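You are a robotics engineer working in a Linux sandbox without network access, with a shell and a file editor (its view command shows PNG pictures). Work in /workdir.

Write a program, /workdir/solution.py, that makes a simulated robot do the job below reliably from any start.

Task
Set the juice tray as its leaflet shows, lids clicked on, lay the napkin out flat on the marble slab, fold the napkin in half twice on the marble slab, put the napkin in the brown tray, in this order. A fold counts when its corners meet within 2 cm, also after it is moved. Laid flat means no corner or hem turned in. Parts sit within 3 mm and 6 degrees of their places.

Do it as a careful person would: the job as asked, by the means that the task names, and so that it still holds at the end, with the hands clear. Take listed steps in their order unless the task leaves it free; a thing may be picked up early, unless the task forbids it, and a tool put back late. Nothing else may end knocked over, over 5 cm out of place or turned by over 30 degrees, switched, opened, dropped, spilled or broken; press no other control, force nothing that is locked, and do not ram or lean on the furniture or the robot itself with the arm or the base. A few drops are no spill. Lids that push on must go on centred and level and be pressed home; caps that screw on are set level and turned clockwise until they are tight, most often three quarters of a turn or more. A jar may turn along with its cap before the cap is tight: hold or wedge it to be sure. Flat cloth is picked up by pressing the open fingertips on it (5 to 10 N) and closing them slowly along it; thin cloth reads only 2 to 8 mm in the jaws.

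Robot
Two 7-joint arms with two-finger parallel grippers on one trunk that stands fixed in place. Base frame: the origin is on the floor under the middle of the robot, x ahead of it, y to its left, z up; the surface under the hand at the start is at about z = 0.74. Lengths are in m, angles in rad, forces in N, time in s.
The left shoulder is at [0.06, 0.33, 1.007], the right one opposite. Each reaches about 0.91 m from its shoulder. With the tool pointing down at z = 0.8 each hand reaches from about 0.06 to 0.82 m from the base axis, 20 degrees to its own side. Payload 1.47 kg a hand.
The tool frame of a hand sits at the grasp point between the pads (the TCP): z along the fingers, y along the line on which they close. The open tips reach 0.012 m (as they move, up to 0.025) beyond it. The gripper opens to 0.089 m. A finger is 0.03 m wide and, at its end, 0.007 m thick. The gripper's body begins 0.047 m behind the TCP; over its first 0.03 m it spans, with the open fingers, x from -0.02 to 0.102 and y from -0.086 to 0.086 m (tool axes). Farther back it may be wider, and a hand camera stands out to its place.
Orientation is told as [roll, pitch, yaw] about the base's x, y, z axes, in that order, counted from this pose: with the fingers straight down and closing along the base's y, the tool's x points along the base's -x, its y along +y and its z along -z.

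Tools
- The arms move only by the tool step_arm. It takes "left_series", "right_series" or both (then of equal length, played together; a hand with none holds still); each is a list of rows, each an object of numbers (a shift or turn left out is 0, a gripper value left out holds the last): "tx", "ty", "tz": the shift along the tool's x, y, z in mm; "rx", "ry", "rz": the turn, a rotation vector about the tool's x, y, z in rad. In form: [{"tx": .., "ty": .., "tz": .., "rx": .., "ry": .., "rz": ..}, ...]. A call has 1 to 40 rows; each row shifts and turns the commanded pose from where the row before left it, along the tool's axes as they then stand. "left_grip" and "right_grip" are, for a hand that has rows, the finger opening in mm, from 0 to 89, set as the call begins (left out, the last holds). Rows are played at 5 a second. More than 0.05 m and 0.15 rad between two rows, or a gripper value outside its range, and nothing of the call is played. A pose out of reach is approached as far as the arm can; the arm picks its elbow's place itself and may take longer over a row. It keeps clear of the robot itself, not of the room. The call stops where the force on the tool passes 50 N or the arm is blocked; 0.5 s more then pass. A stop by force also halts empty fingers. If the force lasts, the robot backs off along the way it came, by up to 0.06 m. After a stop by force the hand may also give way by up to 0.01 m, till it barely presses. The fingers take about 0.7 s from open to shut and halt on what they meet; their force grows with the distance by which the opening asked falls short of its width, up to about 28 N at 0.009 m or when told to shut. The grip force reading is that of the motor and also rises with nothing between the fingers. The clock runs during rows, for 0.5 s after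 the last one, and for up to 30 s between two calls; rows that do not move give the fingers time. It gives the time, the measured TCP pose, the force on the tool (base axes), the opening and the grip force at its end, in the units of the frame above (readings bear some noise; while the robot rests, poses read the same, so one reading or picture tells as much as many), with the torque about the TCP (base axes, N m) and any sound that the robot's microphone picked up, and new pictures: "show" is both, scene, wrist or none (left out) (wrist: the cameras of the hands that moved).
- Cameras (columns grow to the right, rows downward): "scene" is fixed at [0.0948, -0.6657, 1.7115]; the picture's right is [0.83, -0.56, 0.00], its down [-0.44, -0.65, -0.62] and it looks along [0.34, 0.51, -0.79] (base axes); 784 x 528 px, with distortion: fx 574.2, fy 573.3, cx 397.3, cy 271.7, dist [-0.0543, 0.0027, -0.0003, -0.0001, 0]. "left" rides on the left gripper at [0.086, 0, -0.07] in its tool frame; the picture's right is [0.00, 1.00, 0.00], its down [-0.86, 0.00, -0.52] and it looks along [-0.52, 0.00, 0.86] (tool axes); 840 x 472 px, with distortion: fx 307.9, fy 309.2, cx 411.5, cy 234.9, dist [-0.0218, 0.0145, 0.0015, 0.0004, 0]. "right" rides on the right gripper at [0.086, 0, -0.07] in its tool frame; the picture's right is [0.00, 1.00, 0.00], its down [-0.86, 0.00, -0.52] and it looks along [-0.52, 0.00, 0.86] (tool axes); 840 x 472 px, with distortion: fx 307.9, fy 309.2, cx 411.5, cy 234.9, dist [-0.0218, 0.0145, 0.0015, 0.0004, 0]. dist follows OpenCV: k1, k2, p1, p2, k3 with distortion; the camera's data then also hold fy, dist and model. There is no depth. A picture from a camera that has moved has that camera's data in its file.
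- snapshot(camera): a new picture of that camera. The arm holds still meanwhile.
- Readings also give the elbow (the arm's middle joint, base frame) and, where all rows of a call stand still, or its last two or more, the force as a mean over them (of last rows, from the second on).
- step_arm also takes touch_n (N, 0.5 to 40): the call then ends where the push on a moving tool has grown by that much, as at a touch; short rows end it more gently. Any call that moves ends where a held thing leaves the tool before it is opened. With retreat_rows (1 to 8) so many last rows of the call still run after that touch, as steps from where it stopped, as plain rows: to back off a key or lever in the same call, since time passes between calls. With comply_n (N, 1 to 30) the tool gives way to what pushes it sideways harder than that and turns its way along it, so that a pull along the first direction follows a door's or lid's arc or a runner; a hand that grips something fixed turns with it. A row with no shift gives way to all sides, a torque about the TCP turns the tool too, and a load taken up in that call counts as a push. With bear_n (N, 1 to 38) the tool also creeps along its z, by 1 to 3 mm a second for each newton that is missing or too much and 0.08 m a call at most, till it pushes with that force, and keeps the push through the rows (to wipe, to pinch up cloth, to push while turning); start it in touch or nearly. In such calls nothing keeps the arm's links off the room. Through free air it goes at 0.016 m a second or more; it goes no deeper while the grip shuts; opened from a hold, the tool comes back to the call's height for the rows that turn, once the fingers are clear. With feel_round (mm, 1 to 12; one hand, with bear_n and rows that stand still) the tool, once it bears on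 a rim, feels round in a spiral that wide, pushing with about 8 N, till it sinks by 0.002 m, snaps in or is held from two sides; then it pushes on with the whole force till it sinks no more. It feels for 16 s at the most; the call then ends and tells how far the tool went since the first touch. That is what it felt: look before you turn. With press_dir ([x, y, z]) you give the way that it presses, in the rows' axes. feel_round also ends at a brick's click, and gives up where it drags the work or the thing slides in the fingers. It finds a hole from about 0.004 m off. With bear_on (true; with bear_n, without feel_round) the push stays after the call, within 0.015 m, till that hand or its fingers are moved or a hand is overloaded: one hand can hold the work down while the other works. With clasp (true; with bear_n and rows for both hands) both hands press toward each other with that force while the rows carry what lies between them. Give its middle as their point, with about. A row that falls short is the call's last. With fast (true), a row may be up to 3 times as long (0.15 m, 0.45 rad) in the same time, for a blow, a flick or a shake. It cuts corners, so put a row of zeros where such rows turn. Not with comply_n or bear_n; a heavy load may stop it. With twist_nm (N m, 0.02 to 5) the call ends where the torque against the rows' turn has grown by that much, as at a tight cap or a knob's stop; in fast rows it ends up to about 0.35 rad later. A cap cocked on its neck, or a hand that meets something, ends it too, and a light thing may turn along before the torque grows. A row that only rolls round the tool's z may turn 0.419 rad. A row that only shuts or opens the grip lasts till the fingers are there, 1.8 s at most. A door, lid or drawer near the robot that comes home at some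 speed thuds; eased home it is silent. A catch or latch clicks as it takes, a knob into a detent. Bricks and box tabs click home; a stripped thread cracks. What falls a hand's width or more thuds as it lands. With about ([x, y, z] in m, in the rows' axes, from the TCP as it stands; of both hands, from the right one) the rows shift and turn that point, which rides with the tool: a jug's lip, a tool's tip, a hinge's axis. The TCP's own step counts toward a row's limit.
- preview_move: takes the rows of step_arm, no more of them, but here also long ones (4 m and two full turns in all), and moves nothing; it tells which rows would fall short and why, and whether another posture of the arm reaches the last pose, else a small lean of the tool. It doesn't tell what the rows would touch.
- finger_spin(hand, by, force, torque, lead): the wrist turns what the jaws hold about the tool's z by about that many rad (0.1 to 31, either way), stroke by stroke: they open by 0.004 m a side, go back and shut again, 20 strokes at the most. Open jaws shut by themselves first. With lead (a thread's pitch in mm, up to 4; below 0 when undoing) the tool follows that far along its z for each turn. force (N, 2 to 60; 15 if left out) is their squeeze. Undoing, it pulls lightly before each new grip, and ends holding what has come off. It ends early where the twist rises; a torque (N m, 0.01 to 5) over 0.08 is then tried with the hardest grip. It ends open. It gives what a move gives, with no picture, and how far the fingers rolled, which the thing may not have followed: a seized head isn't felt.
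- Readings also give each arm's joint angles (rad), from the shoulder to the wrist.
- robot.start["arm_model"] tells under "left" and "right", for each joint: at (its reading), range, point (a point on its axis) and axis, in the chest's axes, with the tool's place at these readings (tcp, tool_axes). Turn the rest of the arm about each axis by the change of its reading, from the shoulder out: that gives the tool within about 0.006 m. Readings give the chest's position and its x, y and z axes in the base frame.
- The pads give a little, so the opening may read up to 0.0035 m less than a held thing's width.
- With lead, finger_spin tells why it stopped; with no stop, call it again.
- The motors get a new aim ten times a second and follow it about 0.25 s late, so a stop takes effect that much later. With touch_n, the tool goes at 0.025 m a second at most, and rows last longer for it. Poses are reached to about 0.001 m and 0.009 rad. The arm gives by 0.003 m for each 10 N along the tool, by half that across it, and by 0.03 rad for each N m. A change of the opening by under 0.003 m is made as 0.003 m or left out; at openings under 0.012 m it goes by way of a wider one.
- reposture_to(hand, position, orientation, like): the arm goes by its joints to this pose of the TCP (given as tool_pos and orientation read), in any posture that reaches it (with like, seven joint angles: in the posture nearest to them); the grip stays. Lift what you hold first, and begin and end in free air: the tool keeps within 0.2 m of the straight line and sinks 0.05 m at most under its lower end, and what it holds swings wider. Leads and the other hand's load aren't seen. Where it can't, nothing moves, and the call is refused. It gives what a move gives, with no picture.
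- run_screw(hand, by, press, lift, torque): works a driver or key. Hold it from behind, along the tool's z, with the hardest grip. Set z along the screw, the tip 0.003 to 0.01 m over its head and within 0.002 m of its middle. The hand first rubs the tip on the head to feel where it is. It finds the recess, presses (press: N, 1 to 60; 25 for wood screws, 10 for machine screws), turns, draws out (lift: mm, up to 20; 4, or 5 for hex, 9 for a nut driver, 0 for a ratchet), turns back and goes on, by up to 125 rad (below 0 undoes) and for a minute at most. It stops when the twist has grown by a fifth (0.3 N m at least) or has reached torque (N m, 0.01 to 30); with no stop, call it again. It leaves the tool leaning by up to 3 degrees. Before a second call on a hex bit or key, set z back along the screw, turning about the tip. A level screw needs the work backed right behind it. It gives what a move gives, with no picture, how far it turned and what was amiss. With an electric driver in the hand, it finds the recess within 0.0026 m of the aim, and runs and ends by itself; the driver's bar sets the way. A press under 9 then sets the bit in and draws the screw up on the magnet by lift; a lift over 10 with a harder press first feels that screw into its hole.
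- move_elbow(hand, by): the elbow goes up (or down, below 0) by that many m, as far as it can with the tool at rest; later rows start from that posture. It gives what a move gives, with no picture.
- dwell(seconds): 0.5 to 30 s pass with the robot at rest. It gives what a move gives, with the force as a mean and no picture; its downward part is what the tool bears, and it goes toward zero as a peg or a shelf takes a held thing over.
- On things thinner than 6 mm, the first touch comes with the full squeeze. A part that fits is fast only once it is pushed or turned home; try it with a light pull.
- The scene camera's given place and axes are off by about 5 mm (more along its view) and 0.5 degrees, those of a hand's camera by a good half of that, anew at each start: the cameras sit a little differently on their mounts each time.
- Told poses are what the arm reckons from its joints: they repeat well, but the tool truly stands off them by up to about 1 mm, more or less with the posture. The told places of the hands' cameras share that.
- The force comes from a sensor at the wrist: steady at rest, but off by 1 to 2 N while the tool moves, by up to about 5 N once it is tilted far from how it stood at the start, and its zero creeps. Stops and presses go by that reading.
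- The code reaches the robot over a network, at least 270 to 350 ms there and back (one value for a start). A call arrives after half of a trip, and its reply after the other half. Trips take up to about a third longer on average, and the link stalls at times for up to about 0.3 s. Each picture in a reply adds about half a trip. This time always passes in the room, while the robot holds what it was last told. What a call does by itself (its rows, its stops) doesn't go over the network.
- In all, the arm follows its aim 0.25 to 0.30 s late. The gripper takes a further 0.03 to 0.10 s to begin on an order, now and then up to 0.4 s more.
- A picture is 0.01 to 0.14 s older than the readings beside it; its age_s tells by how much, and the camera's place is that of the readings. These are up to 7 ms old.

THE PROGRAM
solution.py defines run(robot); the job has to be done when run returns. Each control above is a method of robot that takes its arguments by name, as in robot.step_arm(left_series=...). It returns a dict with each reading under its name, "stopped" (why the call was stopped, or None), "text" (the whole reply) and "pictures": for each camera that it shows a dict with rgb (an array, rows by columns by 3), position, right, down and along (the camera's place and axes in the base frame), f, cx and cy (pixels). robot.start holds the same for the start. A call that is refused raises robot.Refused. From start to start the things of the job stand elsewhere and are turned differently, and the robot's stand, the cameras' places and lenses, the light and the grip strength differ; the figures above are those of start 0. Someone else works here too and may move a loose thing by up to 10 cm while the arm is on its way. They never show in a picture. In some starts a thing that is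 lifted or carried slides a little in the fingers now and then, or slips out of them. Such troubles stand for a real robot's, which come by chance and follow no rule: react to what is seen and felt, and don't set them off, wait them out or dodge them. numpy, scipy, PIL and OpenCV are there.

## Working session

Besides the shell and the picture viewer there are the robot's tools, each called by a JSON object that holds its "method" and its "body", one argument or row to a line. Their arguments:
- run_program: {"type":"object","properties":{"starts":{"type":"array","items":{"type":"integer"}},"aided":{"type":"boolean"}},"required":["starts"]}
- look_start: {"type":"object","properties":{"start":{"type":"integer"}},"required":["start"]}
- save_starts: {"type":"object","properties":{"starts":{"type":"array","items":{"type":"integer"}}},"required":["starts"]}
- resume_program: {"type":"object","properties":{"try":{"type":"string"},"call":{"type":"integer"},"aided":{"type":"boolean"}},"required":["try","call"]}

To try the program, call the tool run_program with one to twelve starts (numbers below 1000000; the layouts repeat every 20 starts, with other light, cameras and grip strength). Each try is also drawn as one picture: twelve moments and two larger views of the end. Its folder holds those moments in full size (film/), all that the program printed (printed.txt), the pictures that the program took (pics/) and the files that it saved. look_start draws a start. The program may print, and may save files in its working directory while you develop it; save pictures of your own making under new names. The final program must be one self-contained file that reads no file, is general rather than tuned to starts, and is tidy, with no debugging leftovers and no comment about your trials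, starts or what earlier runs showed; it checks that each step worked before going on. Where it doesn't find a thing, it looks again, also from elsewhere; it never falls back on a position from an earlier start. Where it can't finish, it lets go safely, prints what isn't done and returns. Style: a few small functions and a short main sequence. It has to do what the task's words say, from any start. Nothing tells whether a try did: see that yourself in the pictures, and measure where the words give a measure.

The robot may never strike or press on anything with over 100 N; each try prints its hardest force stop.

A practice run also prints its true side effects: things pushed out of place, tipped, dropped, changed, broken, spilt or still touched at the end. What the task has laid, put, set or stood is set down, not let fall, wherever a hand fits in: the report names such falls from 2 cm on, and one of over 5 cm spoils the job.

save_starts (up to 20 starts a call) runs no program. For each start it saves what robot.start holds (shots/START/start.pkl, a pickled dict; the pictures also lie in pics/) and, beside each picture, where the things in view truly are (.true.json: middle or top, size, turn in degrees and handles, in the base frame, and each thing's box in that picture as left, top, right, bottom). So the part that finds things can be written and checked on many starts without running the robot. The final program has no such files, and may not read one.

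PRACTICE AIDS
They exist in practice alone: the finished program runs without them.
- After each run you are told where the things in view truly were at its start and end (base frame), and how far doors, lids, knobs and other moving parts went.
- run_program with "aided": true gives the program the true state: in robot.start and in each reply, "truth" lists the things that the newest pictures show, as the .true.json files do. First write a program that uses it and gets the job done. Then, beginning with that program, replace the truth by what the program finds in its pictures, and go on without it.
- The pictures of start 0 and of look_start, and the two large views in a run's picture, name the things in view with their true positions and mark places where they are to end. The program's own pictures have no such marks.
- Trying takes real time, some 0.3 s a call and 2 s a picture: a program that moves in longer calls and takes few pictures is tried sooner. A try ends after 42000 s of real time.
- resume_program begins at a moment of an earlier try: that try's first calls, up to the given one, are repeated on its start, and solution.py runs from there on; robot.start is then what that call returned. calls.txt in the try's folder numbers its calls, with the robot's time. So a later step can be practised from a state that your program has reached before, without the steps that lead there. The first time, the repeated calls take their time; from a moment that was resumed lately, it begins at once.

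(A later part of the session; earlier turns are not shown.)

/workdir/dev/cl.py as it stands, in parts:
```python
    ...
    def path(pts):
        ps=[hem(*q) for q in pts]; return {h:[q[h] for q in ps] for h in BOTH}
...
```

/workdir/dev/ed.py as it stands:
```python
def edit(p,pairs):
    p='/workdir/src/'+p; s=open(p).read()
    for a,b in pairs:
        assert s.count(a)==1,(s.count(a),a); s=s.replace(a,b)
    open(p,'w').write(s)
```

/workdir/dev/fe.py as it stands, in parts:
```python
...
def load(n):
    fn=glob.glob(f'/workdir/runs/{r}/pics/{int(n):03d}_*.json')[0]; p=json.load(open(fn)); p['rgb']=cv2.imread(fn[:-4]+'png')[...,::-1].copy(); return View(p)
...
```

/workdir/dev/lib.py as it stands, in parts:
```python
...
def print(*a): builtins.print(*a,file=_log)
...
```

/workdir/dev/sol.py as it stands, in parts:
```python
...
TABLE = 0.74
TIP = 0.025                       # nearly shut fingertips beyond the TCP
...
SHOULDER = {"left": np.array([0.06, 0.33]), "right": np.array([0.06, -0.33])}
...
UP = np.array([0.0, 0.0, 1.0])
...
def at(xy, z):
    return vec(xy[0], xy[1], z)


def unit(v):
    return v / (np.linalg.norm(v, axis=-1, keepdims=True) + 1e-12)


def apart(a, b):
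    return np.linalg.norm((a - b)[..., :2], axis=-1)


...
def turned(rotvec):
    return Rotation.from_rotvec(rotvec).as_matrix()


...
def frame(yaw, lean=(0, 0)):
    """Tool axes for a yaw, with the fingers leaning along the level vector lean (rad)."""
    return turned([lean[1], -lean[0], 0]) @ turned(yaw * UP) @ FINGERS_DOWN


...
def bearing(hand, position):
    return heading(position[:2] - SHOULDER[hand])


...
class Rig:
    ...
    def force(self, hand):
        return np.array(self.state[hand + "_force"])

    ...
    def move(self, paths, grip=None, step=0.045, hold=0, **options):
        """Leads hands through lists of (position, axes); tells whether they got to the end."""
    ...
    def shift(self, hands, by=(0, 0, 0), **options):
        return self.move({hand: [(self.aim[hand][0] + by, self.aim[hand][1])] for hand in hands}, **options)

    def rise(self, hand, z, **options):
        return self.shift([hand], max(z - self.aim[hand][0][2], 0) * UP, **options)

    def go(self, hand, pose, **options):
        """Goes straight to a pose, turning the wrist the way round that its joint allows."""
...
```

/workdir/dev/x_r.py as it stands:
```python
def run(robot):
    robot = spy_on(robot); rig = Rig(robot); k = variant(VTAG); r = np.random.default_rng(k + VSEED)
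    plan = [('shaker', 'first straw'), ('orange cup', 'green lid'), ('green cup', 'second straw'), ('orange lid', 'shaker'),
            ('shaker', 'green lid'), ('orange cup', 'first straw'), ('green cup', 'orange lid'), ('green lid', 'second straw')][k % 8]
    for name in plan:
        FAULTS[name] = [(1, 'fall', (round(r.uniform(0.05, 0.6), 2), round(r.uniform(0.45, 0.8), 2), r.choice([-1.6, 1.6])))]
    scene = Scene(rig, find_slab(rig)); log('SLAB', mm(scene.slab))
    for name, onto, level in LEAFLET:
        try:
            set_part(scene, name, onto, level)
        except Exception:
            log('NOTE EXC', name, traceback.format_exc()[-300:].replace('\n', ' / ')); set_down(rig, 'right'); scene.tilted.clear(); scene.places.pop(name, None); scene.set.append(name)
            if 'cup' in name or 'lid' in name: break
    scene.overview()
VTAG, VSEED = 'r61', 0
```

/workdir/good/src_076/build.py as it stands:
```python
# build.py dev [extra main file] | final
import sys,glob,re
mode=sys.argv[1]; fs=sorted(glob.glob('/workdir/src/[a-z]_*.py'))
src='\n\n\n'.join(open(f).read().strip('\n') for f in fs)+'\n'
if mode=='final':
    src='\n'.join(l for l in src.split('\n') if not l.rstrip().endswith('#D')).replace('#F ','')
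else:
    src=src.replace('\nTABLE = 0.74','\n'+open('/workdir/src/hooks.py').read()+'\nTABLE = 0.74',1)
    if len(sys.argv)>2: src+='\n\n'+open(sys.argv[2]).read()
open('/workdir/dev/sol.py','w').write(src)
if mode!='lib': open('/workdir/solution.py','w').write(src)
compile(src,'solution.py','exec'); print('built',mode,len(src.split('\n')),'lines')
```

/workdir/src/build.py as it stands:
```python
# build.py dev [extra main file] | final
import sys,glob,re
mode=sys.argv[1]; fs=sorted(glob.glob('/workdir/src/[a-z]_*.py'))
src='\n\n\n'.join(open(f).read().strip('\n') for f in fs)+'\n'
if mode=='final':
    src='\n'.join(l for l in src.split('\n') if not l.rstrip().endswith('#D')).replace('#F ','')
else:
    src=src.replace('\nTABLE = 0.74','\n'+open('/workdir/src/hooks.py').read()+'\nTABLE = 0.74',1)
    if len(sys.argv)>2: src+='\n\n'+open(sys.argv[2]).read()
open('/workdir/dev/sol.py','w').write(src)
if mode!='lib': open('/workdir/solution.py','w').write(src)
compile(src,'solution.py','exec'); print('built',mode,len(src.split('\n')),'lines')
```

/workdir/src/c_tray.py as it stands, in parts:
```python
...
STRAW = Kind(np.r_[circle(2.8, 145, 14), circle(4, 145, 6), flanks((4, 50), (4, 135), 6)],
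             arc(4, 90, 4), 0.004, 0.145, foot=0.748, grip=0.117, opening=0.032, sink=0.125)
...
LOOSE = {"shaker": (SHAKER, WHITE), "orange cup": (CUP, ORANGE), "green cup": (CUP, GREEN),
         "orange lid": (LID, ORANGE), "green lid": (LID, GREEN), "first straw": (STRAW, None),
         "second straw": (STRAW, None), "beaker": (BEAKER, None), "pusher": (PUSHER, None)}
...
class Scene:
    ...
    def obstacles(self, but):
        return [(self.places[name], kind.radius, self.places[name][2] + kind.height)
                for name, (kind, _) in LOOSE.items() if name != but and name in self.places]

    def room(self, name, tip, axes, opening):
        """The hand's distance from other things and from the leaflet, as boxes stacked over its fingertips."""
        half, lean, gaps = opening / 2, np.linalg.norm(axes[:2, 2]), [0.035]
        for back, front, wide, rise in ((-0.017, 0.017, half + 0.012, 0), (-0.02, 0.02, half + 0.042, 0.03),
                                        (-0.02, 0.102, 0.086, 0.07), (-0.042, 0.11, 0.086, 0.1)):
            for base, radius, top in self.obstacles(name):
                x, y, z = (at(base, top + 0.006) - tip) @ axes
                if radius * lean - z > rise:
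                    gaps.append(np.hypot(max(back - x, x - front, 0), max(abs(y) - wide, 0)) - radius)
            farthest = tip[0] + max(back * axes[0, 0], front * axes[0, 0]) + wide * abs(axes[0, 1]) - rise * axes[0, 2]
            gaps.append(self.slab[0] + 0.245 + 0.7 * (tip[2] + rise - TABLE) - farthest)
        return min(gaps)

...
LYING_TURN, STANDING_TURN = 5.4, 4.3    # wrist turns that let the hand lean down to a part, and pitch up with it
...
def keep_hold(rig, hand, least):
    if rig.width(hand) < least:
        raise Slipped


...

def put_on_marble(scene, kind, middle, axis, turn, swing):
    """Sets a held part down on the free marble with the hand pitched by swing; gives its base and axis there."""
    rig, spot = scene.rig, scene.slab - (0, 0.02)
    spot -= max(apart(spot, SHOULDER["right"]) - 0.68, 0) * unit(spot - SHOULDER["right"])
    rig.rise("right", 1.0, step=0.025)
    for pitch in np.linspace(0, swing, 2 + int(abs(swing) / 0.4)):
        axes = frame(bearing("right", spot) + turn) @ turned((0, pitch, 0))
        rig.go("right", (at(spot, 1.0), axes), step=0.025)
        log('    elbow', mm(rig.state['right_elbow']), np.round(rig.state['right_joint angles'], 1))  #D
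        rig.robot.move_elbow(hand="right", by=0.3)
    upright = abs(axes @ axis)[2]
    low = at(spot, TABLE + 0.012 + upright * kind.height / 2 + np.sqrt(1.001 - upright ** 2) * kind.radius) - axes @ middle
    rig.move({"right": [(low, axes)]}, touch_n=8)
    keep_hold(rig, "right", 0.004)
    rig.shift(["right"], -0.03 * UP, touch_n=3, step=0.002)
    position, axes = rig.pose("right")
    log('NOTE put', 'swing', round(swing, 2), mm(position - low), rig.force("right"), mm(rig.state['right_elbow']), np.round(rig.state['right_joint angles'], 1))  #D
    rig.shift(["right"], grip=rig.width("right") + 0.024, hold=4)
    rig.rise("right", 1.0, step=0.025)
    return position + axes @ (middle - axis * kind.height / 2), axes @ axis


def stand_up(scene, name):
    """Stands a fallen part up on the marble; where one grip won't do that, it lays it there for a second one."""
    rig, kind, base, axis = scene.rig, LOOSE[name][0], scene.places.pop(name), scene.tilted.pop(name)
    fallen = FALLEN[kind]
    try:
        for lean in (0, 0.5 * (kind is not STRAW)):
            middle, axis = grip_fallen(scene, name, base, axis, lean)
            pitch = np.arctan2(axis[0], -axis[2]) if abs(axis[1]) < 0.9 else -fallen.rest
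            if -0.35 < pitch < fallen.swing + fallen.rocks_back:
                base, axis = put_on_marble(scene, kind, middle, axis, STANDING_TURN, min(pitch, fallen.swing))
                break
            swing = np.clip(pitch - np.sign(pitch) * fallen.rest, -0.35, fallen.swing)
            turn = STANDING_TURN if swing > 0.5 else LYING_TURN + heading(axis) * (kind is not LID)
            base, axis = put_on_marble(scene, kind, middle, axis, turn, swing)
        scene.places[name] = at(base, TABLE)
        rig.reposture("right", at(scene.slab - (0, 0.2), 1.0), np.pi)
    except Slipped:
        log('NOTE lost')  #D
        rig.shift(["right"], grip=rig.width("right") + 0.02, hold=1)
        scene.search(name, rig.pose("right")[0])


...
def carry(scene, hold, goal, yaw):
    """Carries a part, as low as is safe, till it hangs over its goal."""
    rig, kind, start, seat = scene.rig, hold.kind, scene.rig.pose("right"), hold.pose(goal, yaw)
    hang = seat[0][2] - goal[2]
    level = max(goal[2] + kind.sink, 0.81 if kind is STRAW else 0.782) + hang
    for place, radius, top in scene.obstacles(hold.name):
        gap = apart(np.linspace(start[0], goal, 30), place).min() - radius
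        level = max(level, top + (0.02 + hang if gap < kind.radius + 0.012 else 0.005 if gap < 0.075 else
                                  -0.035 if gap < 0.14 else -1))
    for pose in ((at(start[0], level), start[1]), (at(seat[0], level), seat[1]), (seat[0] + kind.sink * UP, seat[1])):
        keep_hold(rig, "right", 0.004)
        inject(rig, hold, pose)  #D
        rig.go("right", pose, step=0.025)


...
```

```bash
cd /workdir; cat > /tmp/v2.py <<'EOF'
import glob,cv2,numpy as np,json
ims=[]
for s in range(124,136):
    fs=sorted(glob.glob(f'/workdir/runs/076_start{s}/pics/*.png'))
    im=cv2.imread(fs[-4])[:, 150:700]
    cv2.putText(im,str(s),(8,30),0,1,(255,255,255),2); ims.append(cv2.resize(im,None,fx=0.85,fy=0.85,interpolation=cv2.INTER_AREA))
cv2.imwrite('/workdir/dev/m2.png',np.vstack([np.hstack(ims[i:i+4]) for i in (0,4,8)]))
EOF
python /tmp/v2.py; ls runs/076_start125/pics | grep png | tr '\n' ' ' | tail -c 900; sed -n '118,150p' runs/076_start125/calls.txt | cut -c1-170
```

```text
png 048_right.png 050_right.png 054_right.png 058_right.png 061_right.png 065_right.png 071_right.png 078_right.png 082_right.png 085_right.png 089_right.png 092_right.png 098_right.png 105_right.png 108_right.png 112_right.png 115_right.png 118_right.png 124_right.png 131_right.png 134_right.png 138_right.png 141_right.png 144_right.png 150_right.png 153_right.png 155_right.png 159_right.png 174_right.png 177_right.png 179_right.png 184_right.png 186_right.png 188_right.png 190_right.png 194_right.png 198_right.png 200_right.png 203_right.png 205_right.png 210_right.png 212_right.png 214_right.png 216_right.png 220_right.png 222_right.png 224_right.png 229_right.png 231_right.png 233_right.png 235_right.png 239_right.png 243_right.png 245_right.png 247_right.png 249_right.png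 253_right.png 255_right.png 257_right.png 260_right.png 265_right.png 267_right.png 269_right.png 271_right.png 118 221.9 s step_arm
119 222.3 s snapshot
120 224.7 s step_arm
121 226.2 s step_arm
122 227.7 s step_arm
123 233.4 s step_arm
124 233.8 s snapshot
125 238.2 s step_arm
126 238.6 s snapshot
127 242.9 s step_arm
128 243.3 s snapshot
129 254.2 s step_arm
130 256.7 s step_arm
131 257.1 s snapshot
132 259.8 s step_arm
133 268.0 s step_arm
134 270.0 s step_arm
135 272.7 s step_arm
136 277.1 s step_arm
137 278.3 s move_elbow
138 280.1 s step_arm
139 281.3 s move_elbow
140 290.8 s step_arm
141 292.6 s step_arm
142 294.5 s step_arm
143 301.8 s step_arm
144 302.1 s snapshot
145 306.5 s step_arm
146 307.0 s snapshot
147 311.3 s step_arm
148 311.6 s snapshot
149 323.9 s step_arm
150 325.8 s reposture_to
```

View /workdir/dev/m2.png

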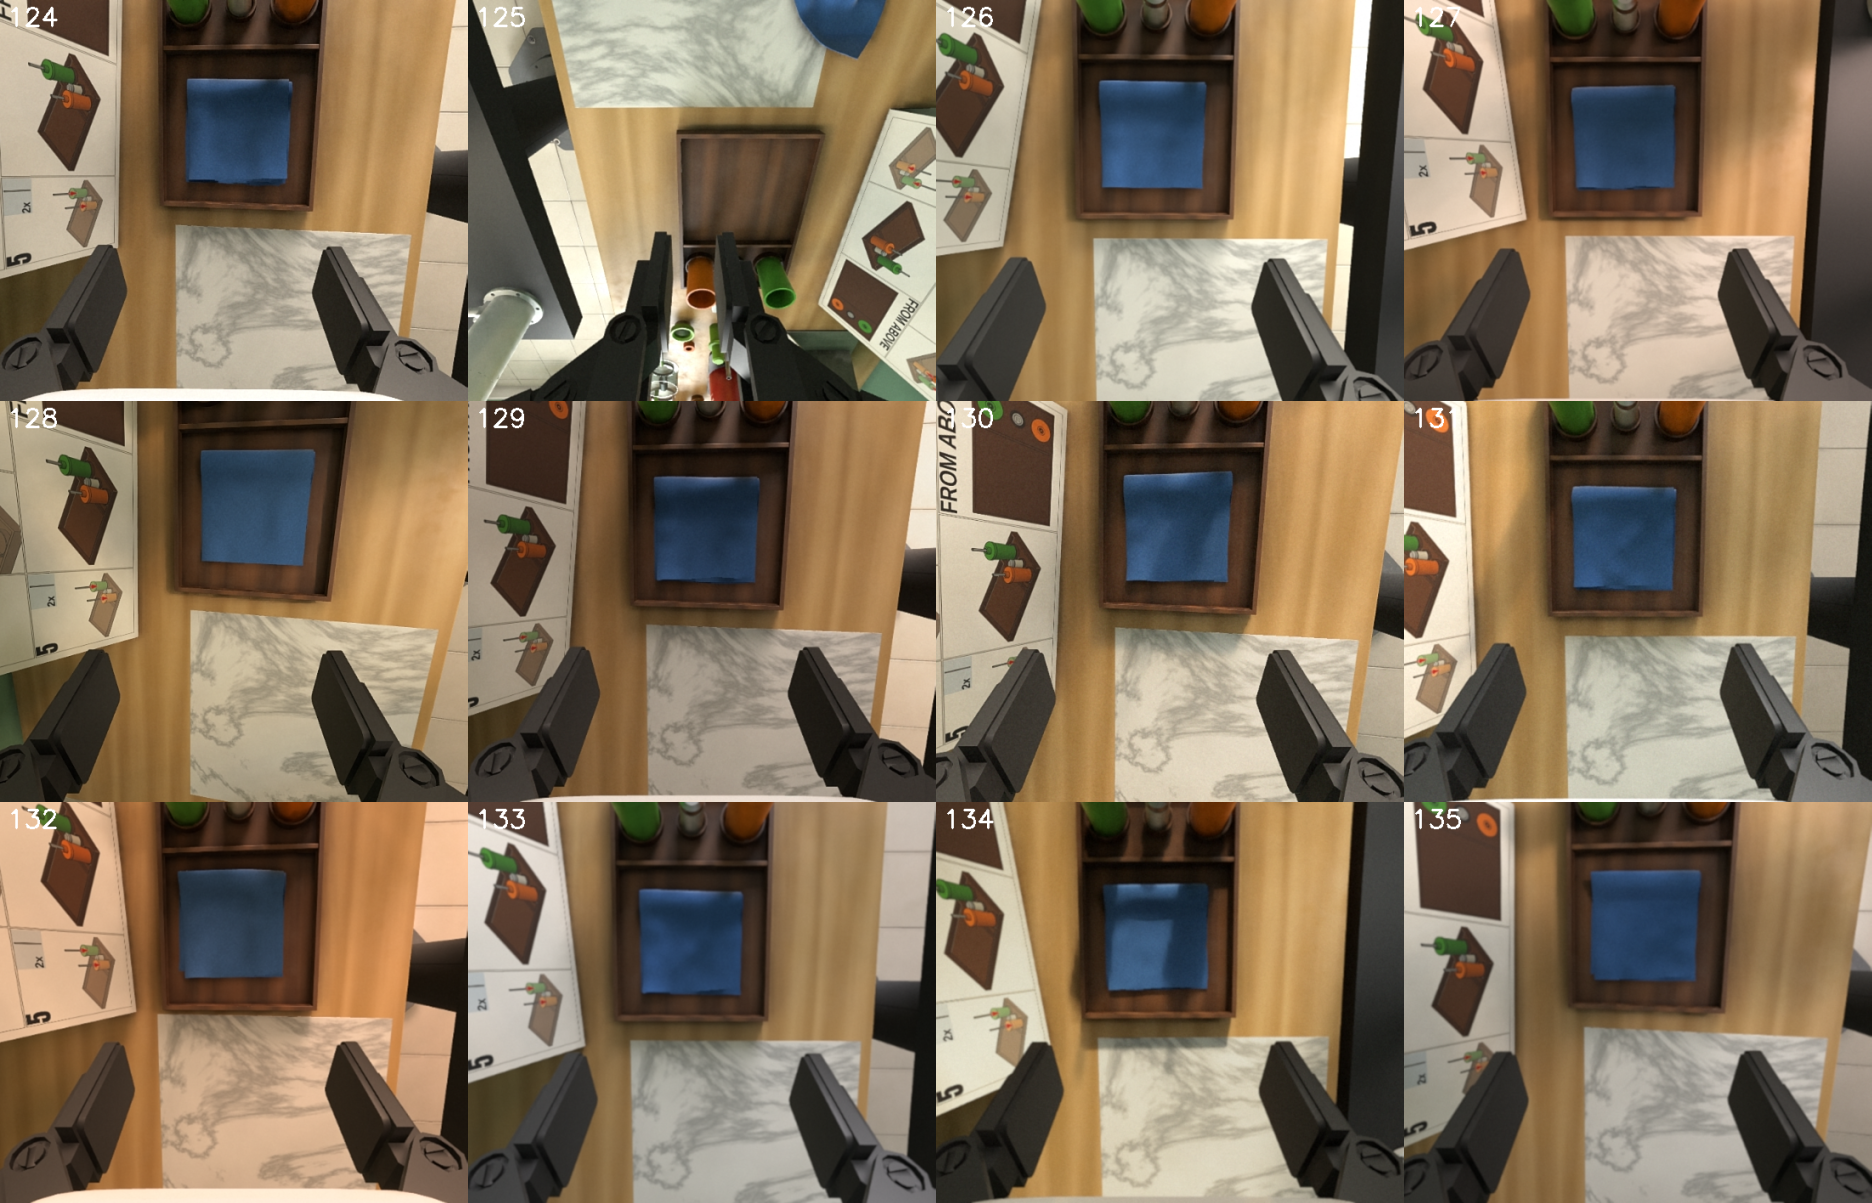

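View /workdir/runs/076_start125/film.png

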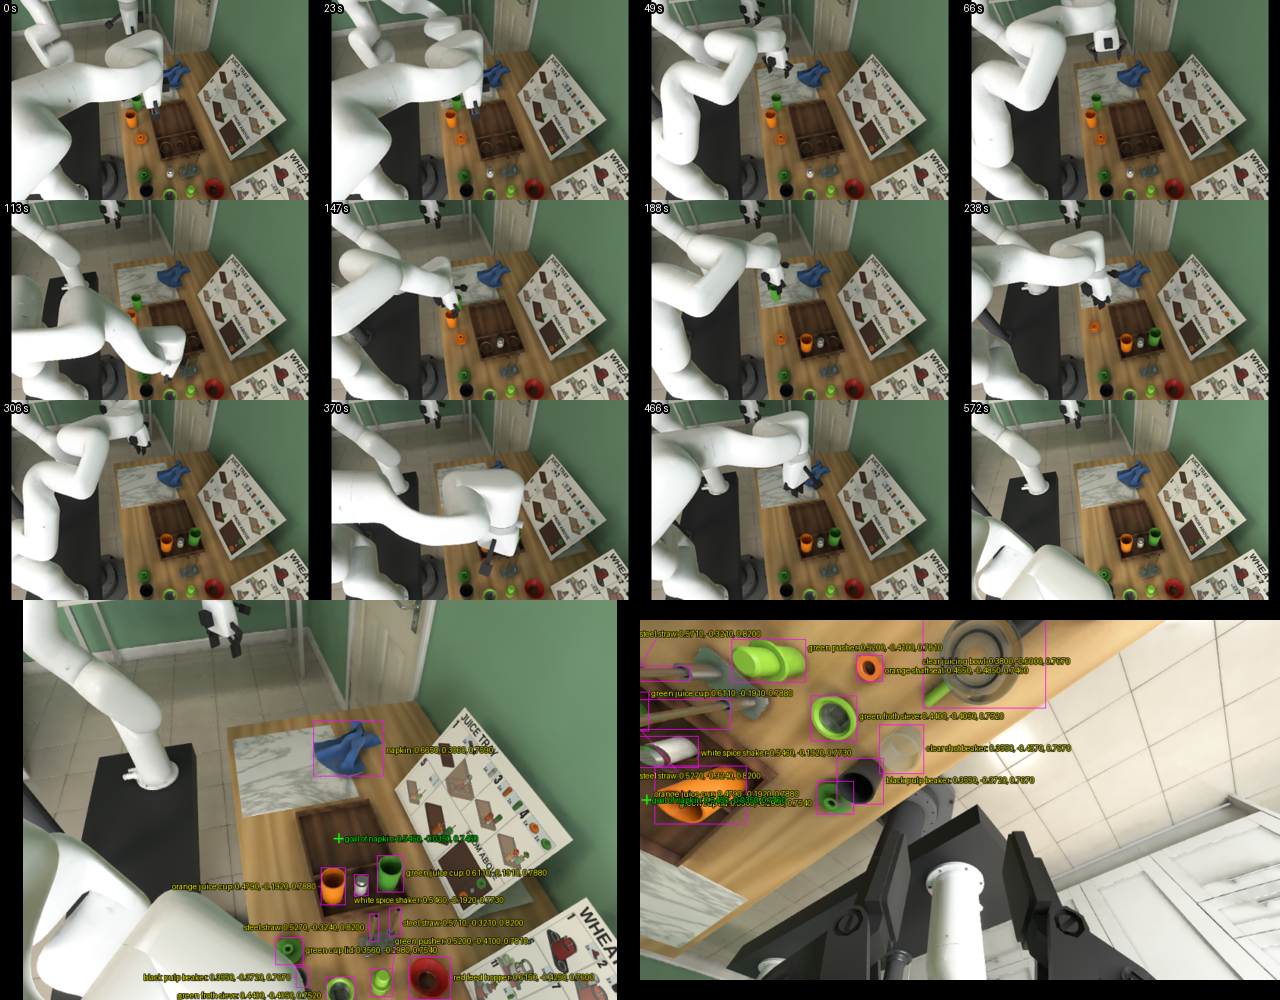

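```bash
cd /workdir && cat > /tmp/v3.py <<'EOF'
import glob,cv2,numpy as np,json
ims=[]
for n in (131,134,138,141,144,150,153,155,159,174,177,179):
    f=f'/workdir/runs/076_start125/pics/{n:03d}_right'
    im=cv2.imread(f+'.png')[:, 130:710]; j=json.load(open(f+'.json')); print(n,np.round(j['position'],3),np.round(j['along'],2))
    cv2.putText(im,str(n),(8,30),0,1,(255,255,255),2); ims.append(cv2.resize(im,None,fx=0.8,fy=0.8,interpolation=cv2.INTER_AREA))
cv2.imwrite('/workdir/dev/m2.png',np.vstack([np.hstack(ims[i:i+4]) for i in (0,4,8)]))
EOF
python /tmp/v3.py; sed -n '98,150p' runs/076_start125/calls.txt | tr '\n' ';' | sed 's/step_arm/a/g'; ls runs/076_start125 runs/076_start125/film; cat runs/076_start125/pics/150_right.json | head -c 600
```

```text
131 [ 0.642 -0.188  1.015] [-0.51 -0.02 -0.86]
134 [ 0.51  -0.186  1.014] [-0.51 -0.06 -0.86]
138 [ 0.37  -0.084  1.014] [ 0.07 -0.51 -0.86]
141 [ 0.362 -0.03   0.874] [ 0.07 -0.51 -0.86]
144 [ 0.362 -0.029  0.851] [ 0.07 -0.51 -0.86]
150 [ 0.387 -0.221  1.074] [-0.06  0.52 -0.85]
153 [ 0.46  -0.055  1.075] [-0.42 -0.29 -0.86]
155 [ 0.278 -0.066  1.075] [ 0.46 -0.24 -0.86]
159 [ 0.457 -0.168  1.014] [ 0.36 -0.38 -0.85]
174 [0.488 0.13  1.071] [-0.18  0.54 -0.82]
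177 [0.492 0.302 1.092] [-0.18 -0.26 -0.95]
179 [0.333 0.236 1.07 ] [ 0.57  0.03 -0.82]
98 192.3 s a;99 194.1 s a;100 195.2 s a;101 195.6 s snapshot;102 197.3 s a;103 200.2 s a;104 201.7 s a;105 203.3 s a;106 205.1 s a;107 205.5 s snapshot;108 206.8 s a;109 208.7 s a;110 209.0 s snapshot;111 210.3 s a;112 213.7 s a;113 214.0 s snapshot;114 215.9 s a;115 217.7 s a;116 218.0 s snapshot;117 220.1 s a;118 221.9 s a;119 222.3 s snapshot;120 224.7 s a;121 226.2 s a;122 227.7 s a;123 233.4 s a;124 233.8 s snapshot;125 238.2 s a;126 238.6 s snapshot;127 242.9 s a;128 243.3 s snapshot;129 254.2 s a;130 256.7 s a;131 257.1 s snapshot;132 259.8 s a;133 268.0 s a;134 270.0 s a;135 272.7 s a;136 277.1 s a;137 278.3 s move_elbow;138 280.1 s a;139 281.3 s move_elbow;140 290.8 s a;141 292.6 s a;142 294.5 s a;143 301.8 s a;144 302.1 s snapshot;145 306.5 s a;146 307.0 s snapshot;147 311.3 s a;148 311.6 s snapshot;149 323.9 s a;150 325.8 s reposture_to;runs/076_start125:
calls.txt
film
film.png
pics
printed.txt
solution.py

runs/076_start125/film:
00_0s.png
01_23s.png
02_49s.png
03_66s.png
04_113s.png
05_147s.png
06_188s.png
07_238s.png
08_306s.png
09_370s.png
10_466s.png
11_572s.png
{"position": [0.3869, -0.2206, 1.0739], "right": [-0.9913, -0.1318, -0.0044], "down": [-0.1149, 0.8466, 0.5197], "along": [-0.0648, 0.5157, -0.8543], "f": 307.9, "cx": 411.5, "cy": 234.9, "fy": 309.2, "dist": [-0.0218, 0.0145, 0.0015, 0.0004, 0], "model": "radial", "age_s": 0.047}
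```

View /workdir/dev/m2.png

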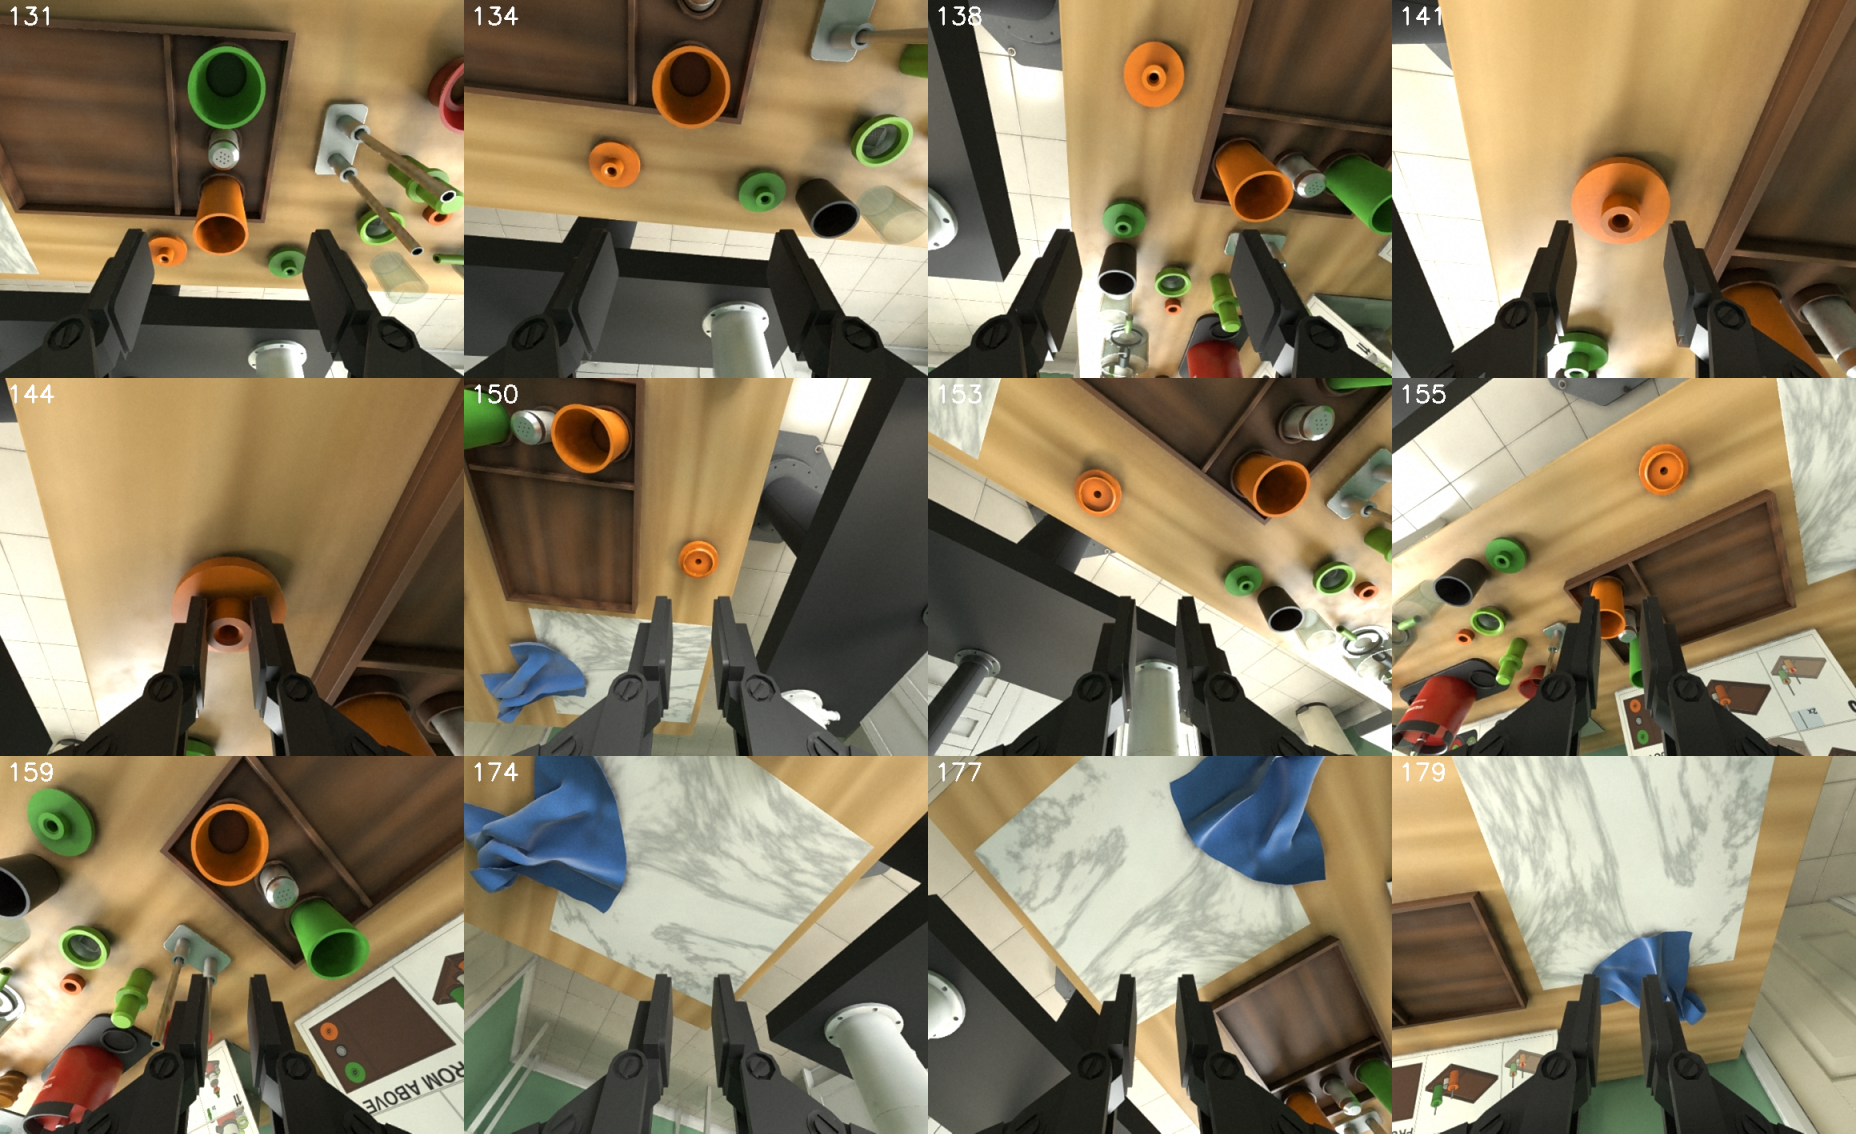

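```bash
cd /workdir && for s in 072_start116 075_start120 068_start117 068_start118 068_start119 068_start122 068_start123; do echo == $s; grep -h "  elbow\|NOTE put" runs/$s/log.txt | sed 's/\[ *-\?[0-9]\.[0-9 ].*\[\([0-9]*,\)/[\1/; s/  */ /g' | cut -c1-100 | tail -14; done | head -90
```

```text
== 072_start116
 elbow [241,-124,1122] [ 0.8 1. 0.3 0.4 -0.3 1.7 -0.6]
 elbow [241,-120,1116] [ 0.8 1. 0.3 0.4 -0.3 1.7 -0.6]
NOTE put swing 0.0 [0,-2,-11] [261,-146,1128] [ 0.7 1. 0.3 1.2 -0.3 1. -0.6]
 elbow [240,-113,1103] [ 0.8 1.1 0.2 0.3 -0.2 1.8 -1.1]
 elbow [236,-189,1201] [ 0.6 0.7 0.2 1.1 0.2 1.3 -1.3]
 elbow [246,-228,1216] [ 0.4 0.6 0.4 1.3 0.5 1.1 -1.5]
 elbow [267,-257,1209] [ 0.2 0.7 0.5 1.4 0.8 1.1 -1.8]
NOTE put swing 1.07 [0,1,-10] [306,-215,1128] [ 0.4 1. 0.3 1.4 1.1 1. -2.2]
== 075_start120
 elbow [203,-234,1250] [ 0.4 0.5 0.5 1.4 -0.2 1.3 1. ]
 elbow [215,-229,1240] [ 0.4 0.5 0.5 1.3 -0.2 1.4 1. ]
NOTE put swing -0.07 [-1,0,-12] [226,-176,1201] [ 0.7 0.7 0.1 1.7 -0. 0.8 0.9]
 elbow [199,-231,1251] [ 0.5 0.4 0.5 1.4 -0.2 1.3 -1. ]
 elbow [192,-270,1267] [ 0.2 0.3 0.6 1.6 0.2 1.1 -1.3]
 elbow [199,-296,1268] [ 0. 0.4 0.7 1.8 0.7 1. -1.7]
 elbow [227,-315,1253] [-0.1 0.4 0.7 1.8 1. 1.1 -2. ]
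 elbow [256,-309,1230] [-0. 0.6 0.5 1.8 1.4 1.4 -2.3]
NOTE put swing 1.57 [0,0,-13] [313,-272,1153] [ 0.2 0.9 0.2 1.7 1.4 1.5 -2.6]
== 068_start117
 elbow [211,-170,1207] [ 0.7 0.7 0.5 1.1 -0.3 1.5 -1. ]
 elbow [206,-207,1235] [ 0.6 0.5 0.4 1.3 0.1 1.2 -1.2]
 elbow [214,-235,1243] [ 0.4 0.5 0.5 1.5 0.5 1.1 -1.5]
 elbow [234,-257,1237] [ 0.2 0.5 0.6 1.6 0.8 1. -1.8]
 elbow [246,-251,1226] [ 0.3 0.6 0.5 1.6 1.2 1.2 -2.1]
NOTE put swing 1.3 [0,1,-13] [313,-222,1121] [ 0.3 1. 0.4 1.5 1.2 1.1 -2.4]
== 068_start118
 elbow [209,-128,1167] [ 0.9 0.8 -0.1 0.7 0. 1.6 -1.2]
 elbow [207,-176,1215] [ 0.8 0.6 0. 1.1 0.3 1.3 -1.3]
 elbow [217,-208,1228] [ 0.6 0.6 0.1 1.3 0.7 1.2 -1.6]
 elbow [238,-229,1223] [ 0.4 0.6 0.3 1.5 1. 1.2 -1.9]
 elbow [268,-244,1202] [ 0.3 0.7 0.4 1.5 1.3 1.3 -2.1]
NOTE put swing 1.4 [1,0,-12] [320,-221,1102] [ 0.3 1.1 0.3 1.4 1.3 1.2 -2.4]
 elbow [226,-145,1170] [ 0.8 0.8 0.4 0.8 -0.3 1.6 -1.1]
 elbow [239,-206,1210] [ 0.5 0.7 0.5 1.2 0. 1.3 -1.2]
 elbow [228,-222,1228] [ 0.5 0.6 0.3 1.4 0.6 1.1 -1.6]
 elbow [250,-246,1221] [ 0.3 0.6 0.5 1.5 0.9 1.1 -1.8]
 elbow [279,-262,1197] [ 0.2 0.7 0.6 1.5 1.2 1.2 -2.1]
NOTE put swing 1.4 [-1,-1,-11] [320,-225,1106] [ 0.3 1.1 0.3 1.4 1.3 1.3 -2.4]
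== 068_start119
 elbow [231,-251,1237] [ 0.3 0.5 0.5 1.6 0.9 1.1 -1.9]
 elbow [265,-265,1213] [ 0.2 0.7 0.6 1.6 1.2 1.2 -2.1]
NOTE put swing 1.4 [0,1,-11] [304,-232,1147] [ 0.3 0.9 0.4 1.6 1.2 1.3 -2.4]
 elbow [203,-164,1209] [ 0.8 0.7 0.4 1.1 -0.2 1.5 -1.1]
 elbow [214,-217,1236] [ 0.5 0.5 0.5 1.4 0.1 1.2 -1.3]
 elbow [231,-254,1238] [ 0.2 0.5 0.7 1.6 0.5 1. -1.6]
 elbow [241,-257,1232] [ 0.2 0.6 0.5 1.6 1. 1.1 -2. ]
 elbow [259,-234,1207] [ 0.4 0.7 0.3 1.6 1.5 1.4 -2.3]
 elbow [190,-157,1212] [ 0.9 0.6 0.2 1.1 -0.1 1.4 -1.1]
 elbow [197,-207,1241] [ 0.7 0.5 0.3 1.4 0.2 1.2 -1.3]
 elbow [213,-237,1245] [ 0.4 0.5 0.4 1.5 0.7 1.1 -1.6]
 elbow [239,-254,1233] [ 0.3 0.6 0.5 1.6 1. 1.1 -2. ]
 elbow [258,-236,1208] [ 0.4 0.7 0.3 1.6 1.4 1.4 -2.3]
NOTE put swing 1.56 [1,0,-13] [309,-216,1124] [ 0.4 1. 0.2 1.5 1.4 1.4 -2.5]
== 068_start122
 elbow [230,-113,1120] [ 0.9 1. 0.1 0.4 -0.1 1.7 -1.1]
 elbow [225,-178,1202] [ 0.7 0.7 0.2 1.1 0.2 1.3 -1.3]
 elbow [237,-215,1217] [ 0.5 0.6 0.3 1.3 0.6 1.1 -1.5]
 elbow [259,-241,1210] [ 0.3 0.7 0.5 1.4 0.9 1.1 -1.8]
 elbow [264,-226,1197] [ 0.4 0.7 0.2 1.4 1.4 1.3 -2.1]
NOTE put swing 1.4 [0,0,-11] [314,-203,1096] [ 0.4 1.1 0.2 1.3 1.3 1.3 -2.4]
 elbow [229,-114,1123] [ 0.9 1. 0.2 0.4 -0.2 1.7 -1.1]
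 elbow [233,-190,1205] [ 0.6 0.7 0.3 1.1 0.2 1.3 -1.3]
 elbow [249,-231,1214] [ 0.4 0.6 0.5 1.3 0.6 1.1 -1.6]
 elbow [277,-262,1199] [ 0.2 0.7 0.6 1.4 0.9 1.1 -1.9]
 elbow [301,-264,1170] [ 0.1 0.8 0.6 1.5 1.3 1.3 -2.2]
NOTE put swing 1.57 [0,1,-11] [331,-238,1090] [ 0.3 1.1 0.4 1.3 1.3 1.3 -2.4]
== 068_start123
```

```bash
cd /workdir && cat > /tmp/e5.py <<'EOF'
import sys; sys.path.insert(0,'/workdir/dev')
from ed import edit
s=open('/workdir/src/c_tray.py').read()
old=s[s.index('def put_on_marble('):s.index('''    keep_hold(rig, "right", 0.004)
    rig.shift(["right"], -0.03 * UP''')]
new='''def put_on_marble(scene, name, middle, axis, turn, swing):
    """Sets a held part down on the free marble with the hand pitched by swing; gives its base and axis there."""
    def over_spot(pitch, gap):
        axes = frame(bearing("right", spot) + turn) @ turned((0, pitch, 0))
        upright = abs(axes @ axis)[2]
        return at(spot, TABLE + gap + upright * kind.height / 2 + np.sqrt(1.001 - upright ** 2) * kind.radius) - axes @ middle, axes

    rig, kind, spot = scene.rig, LOOSE[name][0], scene.slab - (0, 0.02)
    spot -= max(apart(spot, SHOULDER["right"]) - 0.68, 0) * unit(spot - SHOULDER["right"])
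    start, (goal, axes) = rig.aim["right"], over_spot(0, 0)
    reach = np.linalg.norm(middle) + np.hypot(kind.height / 2, kind.radius) + 0.2 * np.linalg.norm(start[1][:2, 2])
    level = scene.safe_level(name, start[0], goal, 0.795, max(goal[2] - TABLE, TIP), reach)
    rig.rise("right", level, step=0.025)
    keep_hold(rig, "right", 0.004)
    log('    level', mm(level))  #D
    rig.go("right", (at(goal, level), axes), step=0.025)
    for pitch in np.linspace(0, swing, 2 + int(abs(swing) / 0.4)):
        keep_hold(rig, "right", 0.004)
        rig.go("right", over_spot(pitch, 0.04), step=0.025)
        log('    elbow', mm(rig.state['right_elbow']), np.round(rig.state['right_joint angles'], 1), rig.force('right'))  #D
        rig.robot.move_elbow(hand="right", by=0.3)
    low = over_spot(swing, 0.012)[0]  #D
    rig.move({"right": [over_spot(swing, 0.012)]}, touch_n=8)
'''
edit('c_tray.py',[(old,new),
('base, axis = put_on_marble(scene, kind, middle, axis, STANDING_TURN','base, axis = put_on_marble(scene, name, middle, axis, STANDING_TURN'),
('base, axis = put_on_marble(scene, kind, middle, axis, turn','base, axis = put_on_marble(scene, name, middle, axis, turn'),
('''    hang = seat[0][2] - goal[2]
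    level = max(goal[2] + kind.sink, 0.81 if kind is STRAW else 0.782) + hang
    for place, radius, top in scene.obstacles(hold.name):
        gap = apart(np.linspace(start[0], goal, 30), place).min() - radius
        level = max(level, top + (0.02 + hang if gap < kind.radius + 0.012 else 0.005 if gap < 0.075 else
                                  -0.035 if gap < 0.14 else -1))
''','''    lowest = max(goal[2] + kind.sink, 0.81 if kind is STRAW else 0.782)
    level = scene.safe_level(hold.name, start[0], goal, lowest, seat[0][2] - goal[2], kind.radius)
'''),
('''    def room(self, name, tip, axes, opening):
''','''    def safe_level(self, name, start, goal, lowest, hang, reach):
        """The level at which the hand clears all on its way, with a part that hangs and reaches out so far."""
        level = lowest + hang
        for place, radius, top in self.obstacles(name):
            gap = apart(np.linspace(start, goal, 30), place).min() - radius
            level = max(level, top + (0.02 + hang if gap < reach + 0.012 else 0.005 if gap < 0.075 else
                                      -0.035 if gap < 0.14 else -1))
        return level

    def room(self, name, tip, axes, opening):
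'''),
])
EOF
python /tmp/e5.py && sed -n '/^def put_on_marble/,/^def pick/p' src/c_tray.py
```

```text
def put_on_marble(scene, name, middle, axis, turn, swing):
    """Sets a held part down on the free marble with the hand pitched by swing; gives its base and axis there."""
    def over_spot(pitch, gap):
        axes = frame(bearing("right", spot) + turn) @ turned((0, pitch, 0))
        upright = abs(axes @ axis)[2]
        return at(spot, TABLE + gap + upright * kind.height / 2 + np.sqrt(1.001 - upright ** 2) * kind.radius) - axes @ middle, axes

    rig, kind, spot = scene.rig, LOOSE[name][0], scene.slab - (0, 0.02)
    spot -= max(apart(spot, SHOULDER["right"]) - 0.68, 0) * unit(spot - SHOULDER["right"])
    start, (goal, axes) = rig.aim["right"], over_spot(0, 0)
    reach = np.linalg.norm(middle) + np.hypot(kind.height / 2, kind.radius) + 0.2 * np.linalg.norm(start[1][:2, 2])
    level = scene.safe_level(name, start[0], goal, 0.795, max(goal[2] - TABLE, TIP), reach)
    rig.rise("right", level, step=0.025)
    keep_hold(rig, "right", 0.004)
    log('    level', mm(level))  #D
    rig.go("right", (at(goal, level), axes), step=0.025)
    for pitch in np.linspace(0, swing, 2 + int(abs(swing) / 0.4)):
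        keep_hold(rig, "right", 0.004)
        rig.go("right", over_spot(pitch, 0.04), step=0.025)
        log('    elbow', mm(rig.state['right_elbow']), np.round(rig.state['right_joint angles'], 1), rig.force('right'))  #D
        rig.robot.move_elbow(hand="right", by=0.3)
    low = over_spot(swing, 0.012)[0]  #D
    rig.move({"right": [over_spot(swing, 0.012)]}, touch_n=8)
    keep_hold(rig, "right", 0.004)
    rig.shift(["right"], -0.03 * UP, touch_n=3, step=0.002)
    position, axes = rig.pose("right")
    log('NOTE put', 'swing', round(swing, 2), mm(position - low), rig.force("right"), mm(rig.state['right_elbow']), np.round(rig.state['right_joint angles'], 1))  #D
    rig.shift(["right"], grip=rig.width("right") + 0.024, hold=4)
    rig.rise("right", 1.0, step=0.025)
    return position + axes @ (middle - axis * kind.height / 2), axes @ axis


def stand_up(scene, name):
    """Stands a fallen part up on the marble; where one grip won't do that, it lays it there for a second one."""
    rig, kind, base, axis = scene.rig, LOOSE[name][0], scene.places.pop(name), scene.tilted.pop(name)
    fallen = FALLEN[kind]
    try:
        for lean in (0, 0.5 * (kind is not STRAW)):
            middle, axis = grip_fallen(scene, name, base, axis, lean)
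            pitch = np.arctan2(axis[0], -axis[2]) if abs(axis[1]) < 0.9 else -fallen.rest
            if -0.35 < pitch < fallen.swing + fallen.rocks_back:
                base, axis = put_on_marble(scene, name, middle, axis, STANDING_TURN, min(pitch, fallen.swing))
                break
            swing = np.clip(pitch - np.sign(pitch) * fallen.rest, -0.35, fallen.swing)
            turn = STANDING_TURN if swing > 0.5 else LYING_TURN + heading(axis) * (kind is not LID)
            base, axis = put_on_marble(scene, name, middle, axis, turn, swing)
        scene.places[name] = at(base, TABLE)
        rig.reposture("right", at(scene.slab - (0, 0.2), 1.0), np.pi)
    except Slipped:
        log('NOTE lost')  #D
        rig.shift(["right"], grip=rig.width("right") + 0.02, hold=1)
        scene.search(name, rig.pose("right")[0])


def pick(scene, name):
```

```bash
cd /workdir && sed -i "s/VTAG, VSEED = 'r61', 0/VTAG, VSEED = 'r77', 300/; s/round(r.uniform(0.45, 0.8), 2)/round(r.uniform(0.35, 0.75), 2)/" dev/x_r.py && sed -i "s/FAULTS\[name\] = \[(1, 'fall'/FAULTS[name] = [(1, 'drop', round(r.uniform(0.05, 0.9), 2)) if 'straw' in name else (1, 'fall'/" dev/x_r.py && python src/build.py dev dev/x_r.py; cat dev/hd.py | head -40
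```

```text
built dev 1551 lines
# hd.py RUN [starts]: faults, in-hand estimates and landings per part
import sys,glob,re
for d in sorted(glob.glob(f'/workdir/runs/{sys.argv[1]}_start*'),key=lambda d:int(d.split('start')[1])):
    if sys.argv[2:] and d.split('start')[1] not in sys.argv[2:]: continue
    o=''
    for l in open(d+'/log.txt'):
        p=l.split()
        if 'gripped' in l and '[' in l: o+='\n  '+''.join(w[0] for w in p[1:3] if w.isalpha())
        elif 'FAULT' in l: o+=f' F:{p[1][0]}{p[2]}'
        elif l.startswith('   held'):
            m=re.search(r'slide (\S+) pivot (\S+) fit \[(.*?)\] bias \S+ ?(?:cerr(\S+) t(\d+))?',l); f=[float(x) for x in m[3].split()]
            if float(m[1]) or float(m[2]) or 'F:' in o[-9:]: o+=f' <s{m[1]} p{m[2]} +{f[0]-f[1]:.2f} e{m[4]} t{m[5]}>'
        elif l.startswith('   down'): o+=' %d'%round(float(re.search(r',([-\d.]+)\]',l)[1]))
        elif 'SLIPPED' in l and ':w' not in l: o+=' SLIP'
        elif 'SET ' in l and 'False' in l: o+=' NO'
        elif l.startswith('NOTE') and 'EDGE' not in o: o+=l[4:].rstrip()
        elif 'EDGE' in l: break
    print(d.split('start')[1],' |'.join(x.strip()[:330] for x in o.split('\n')))
```

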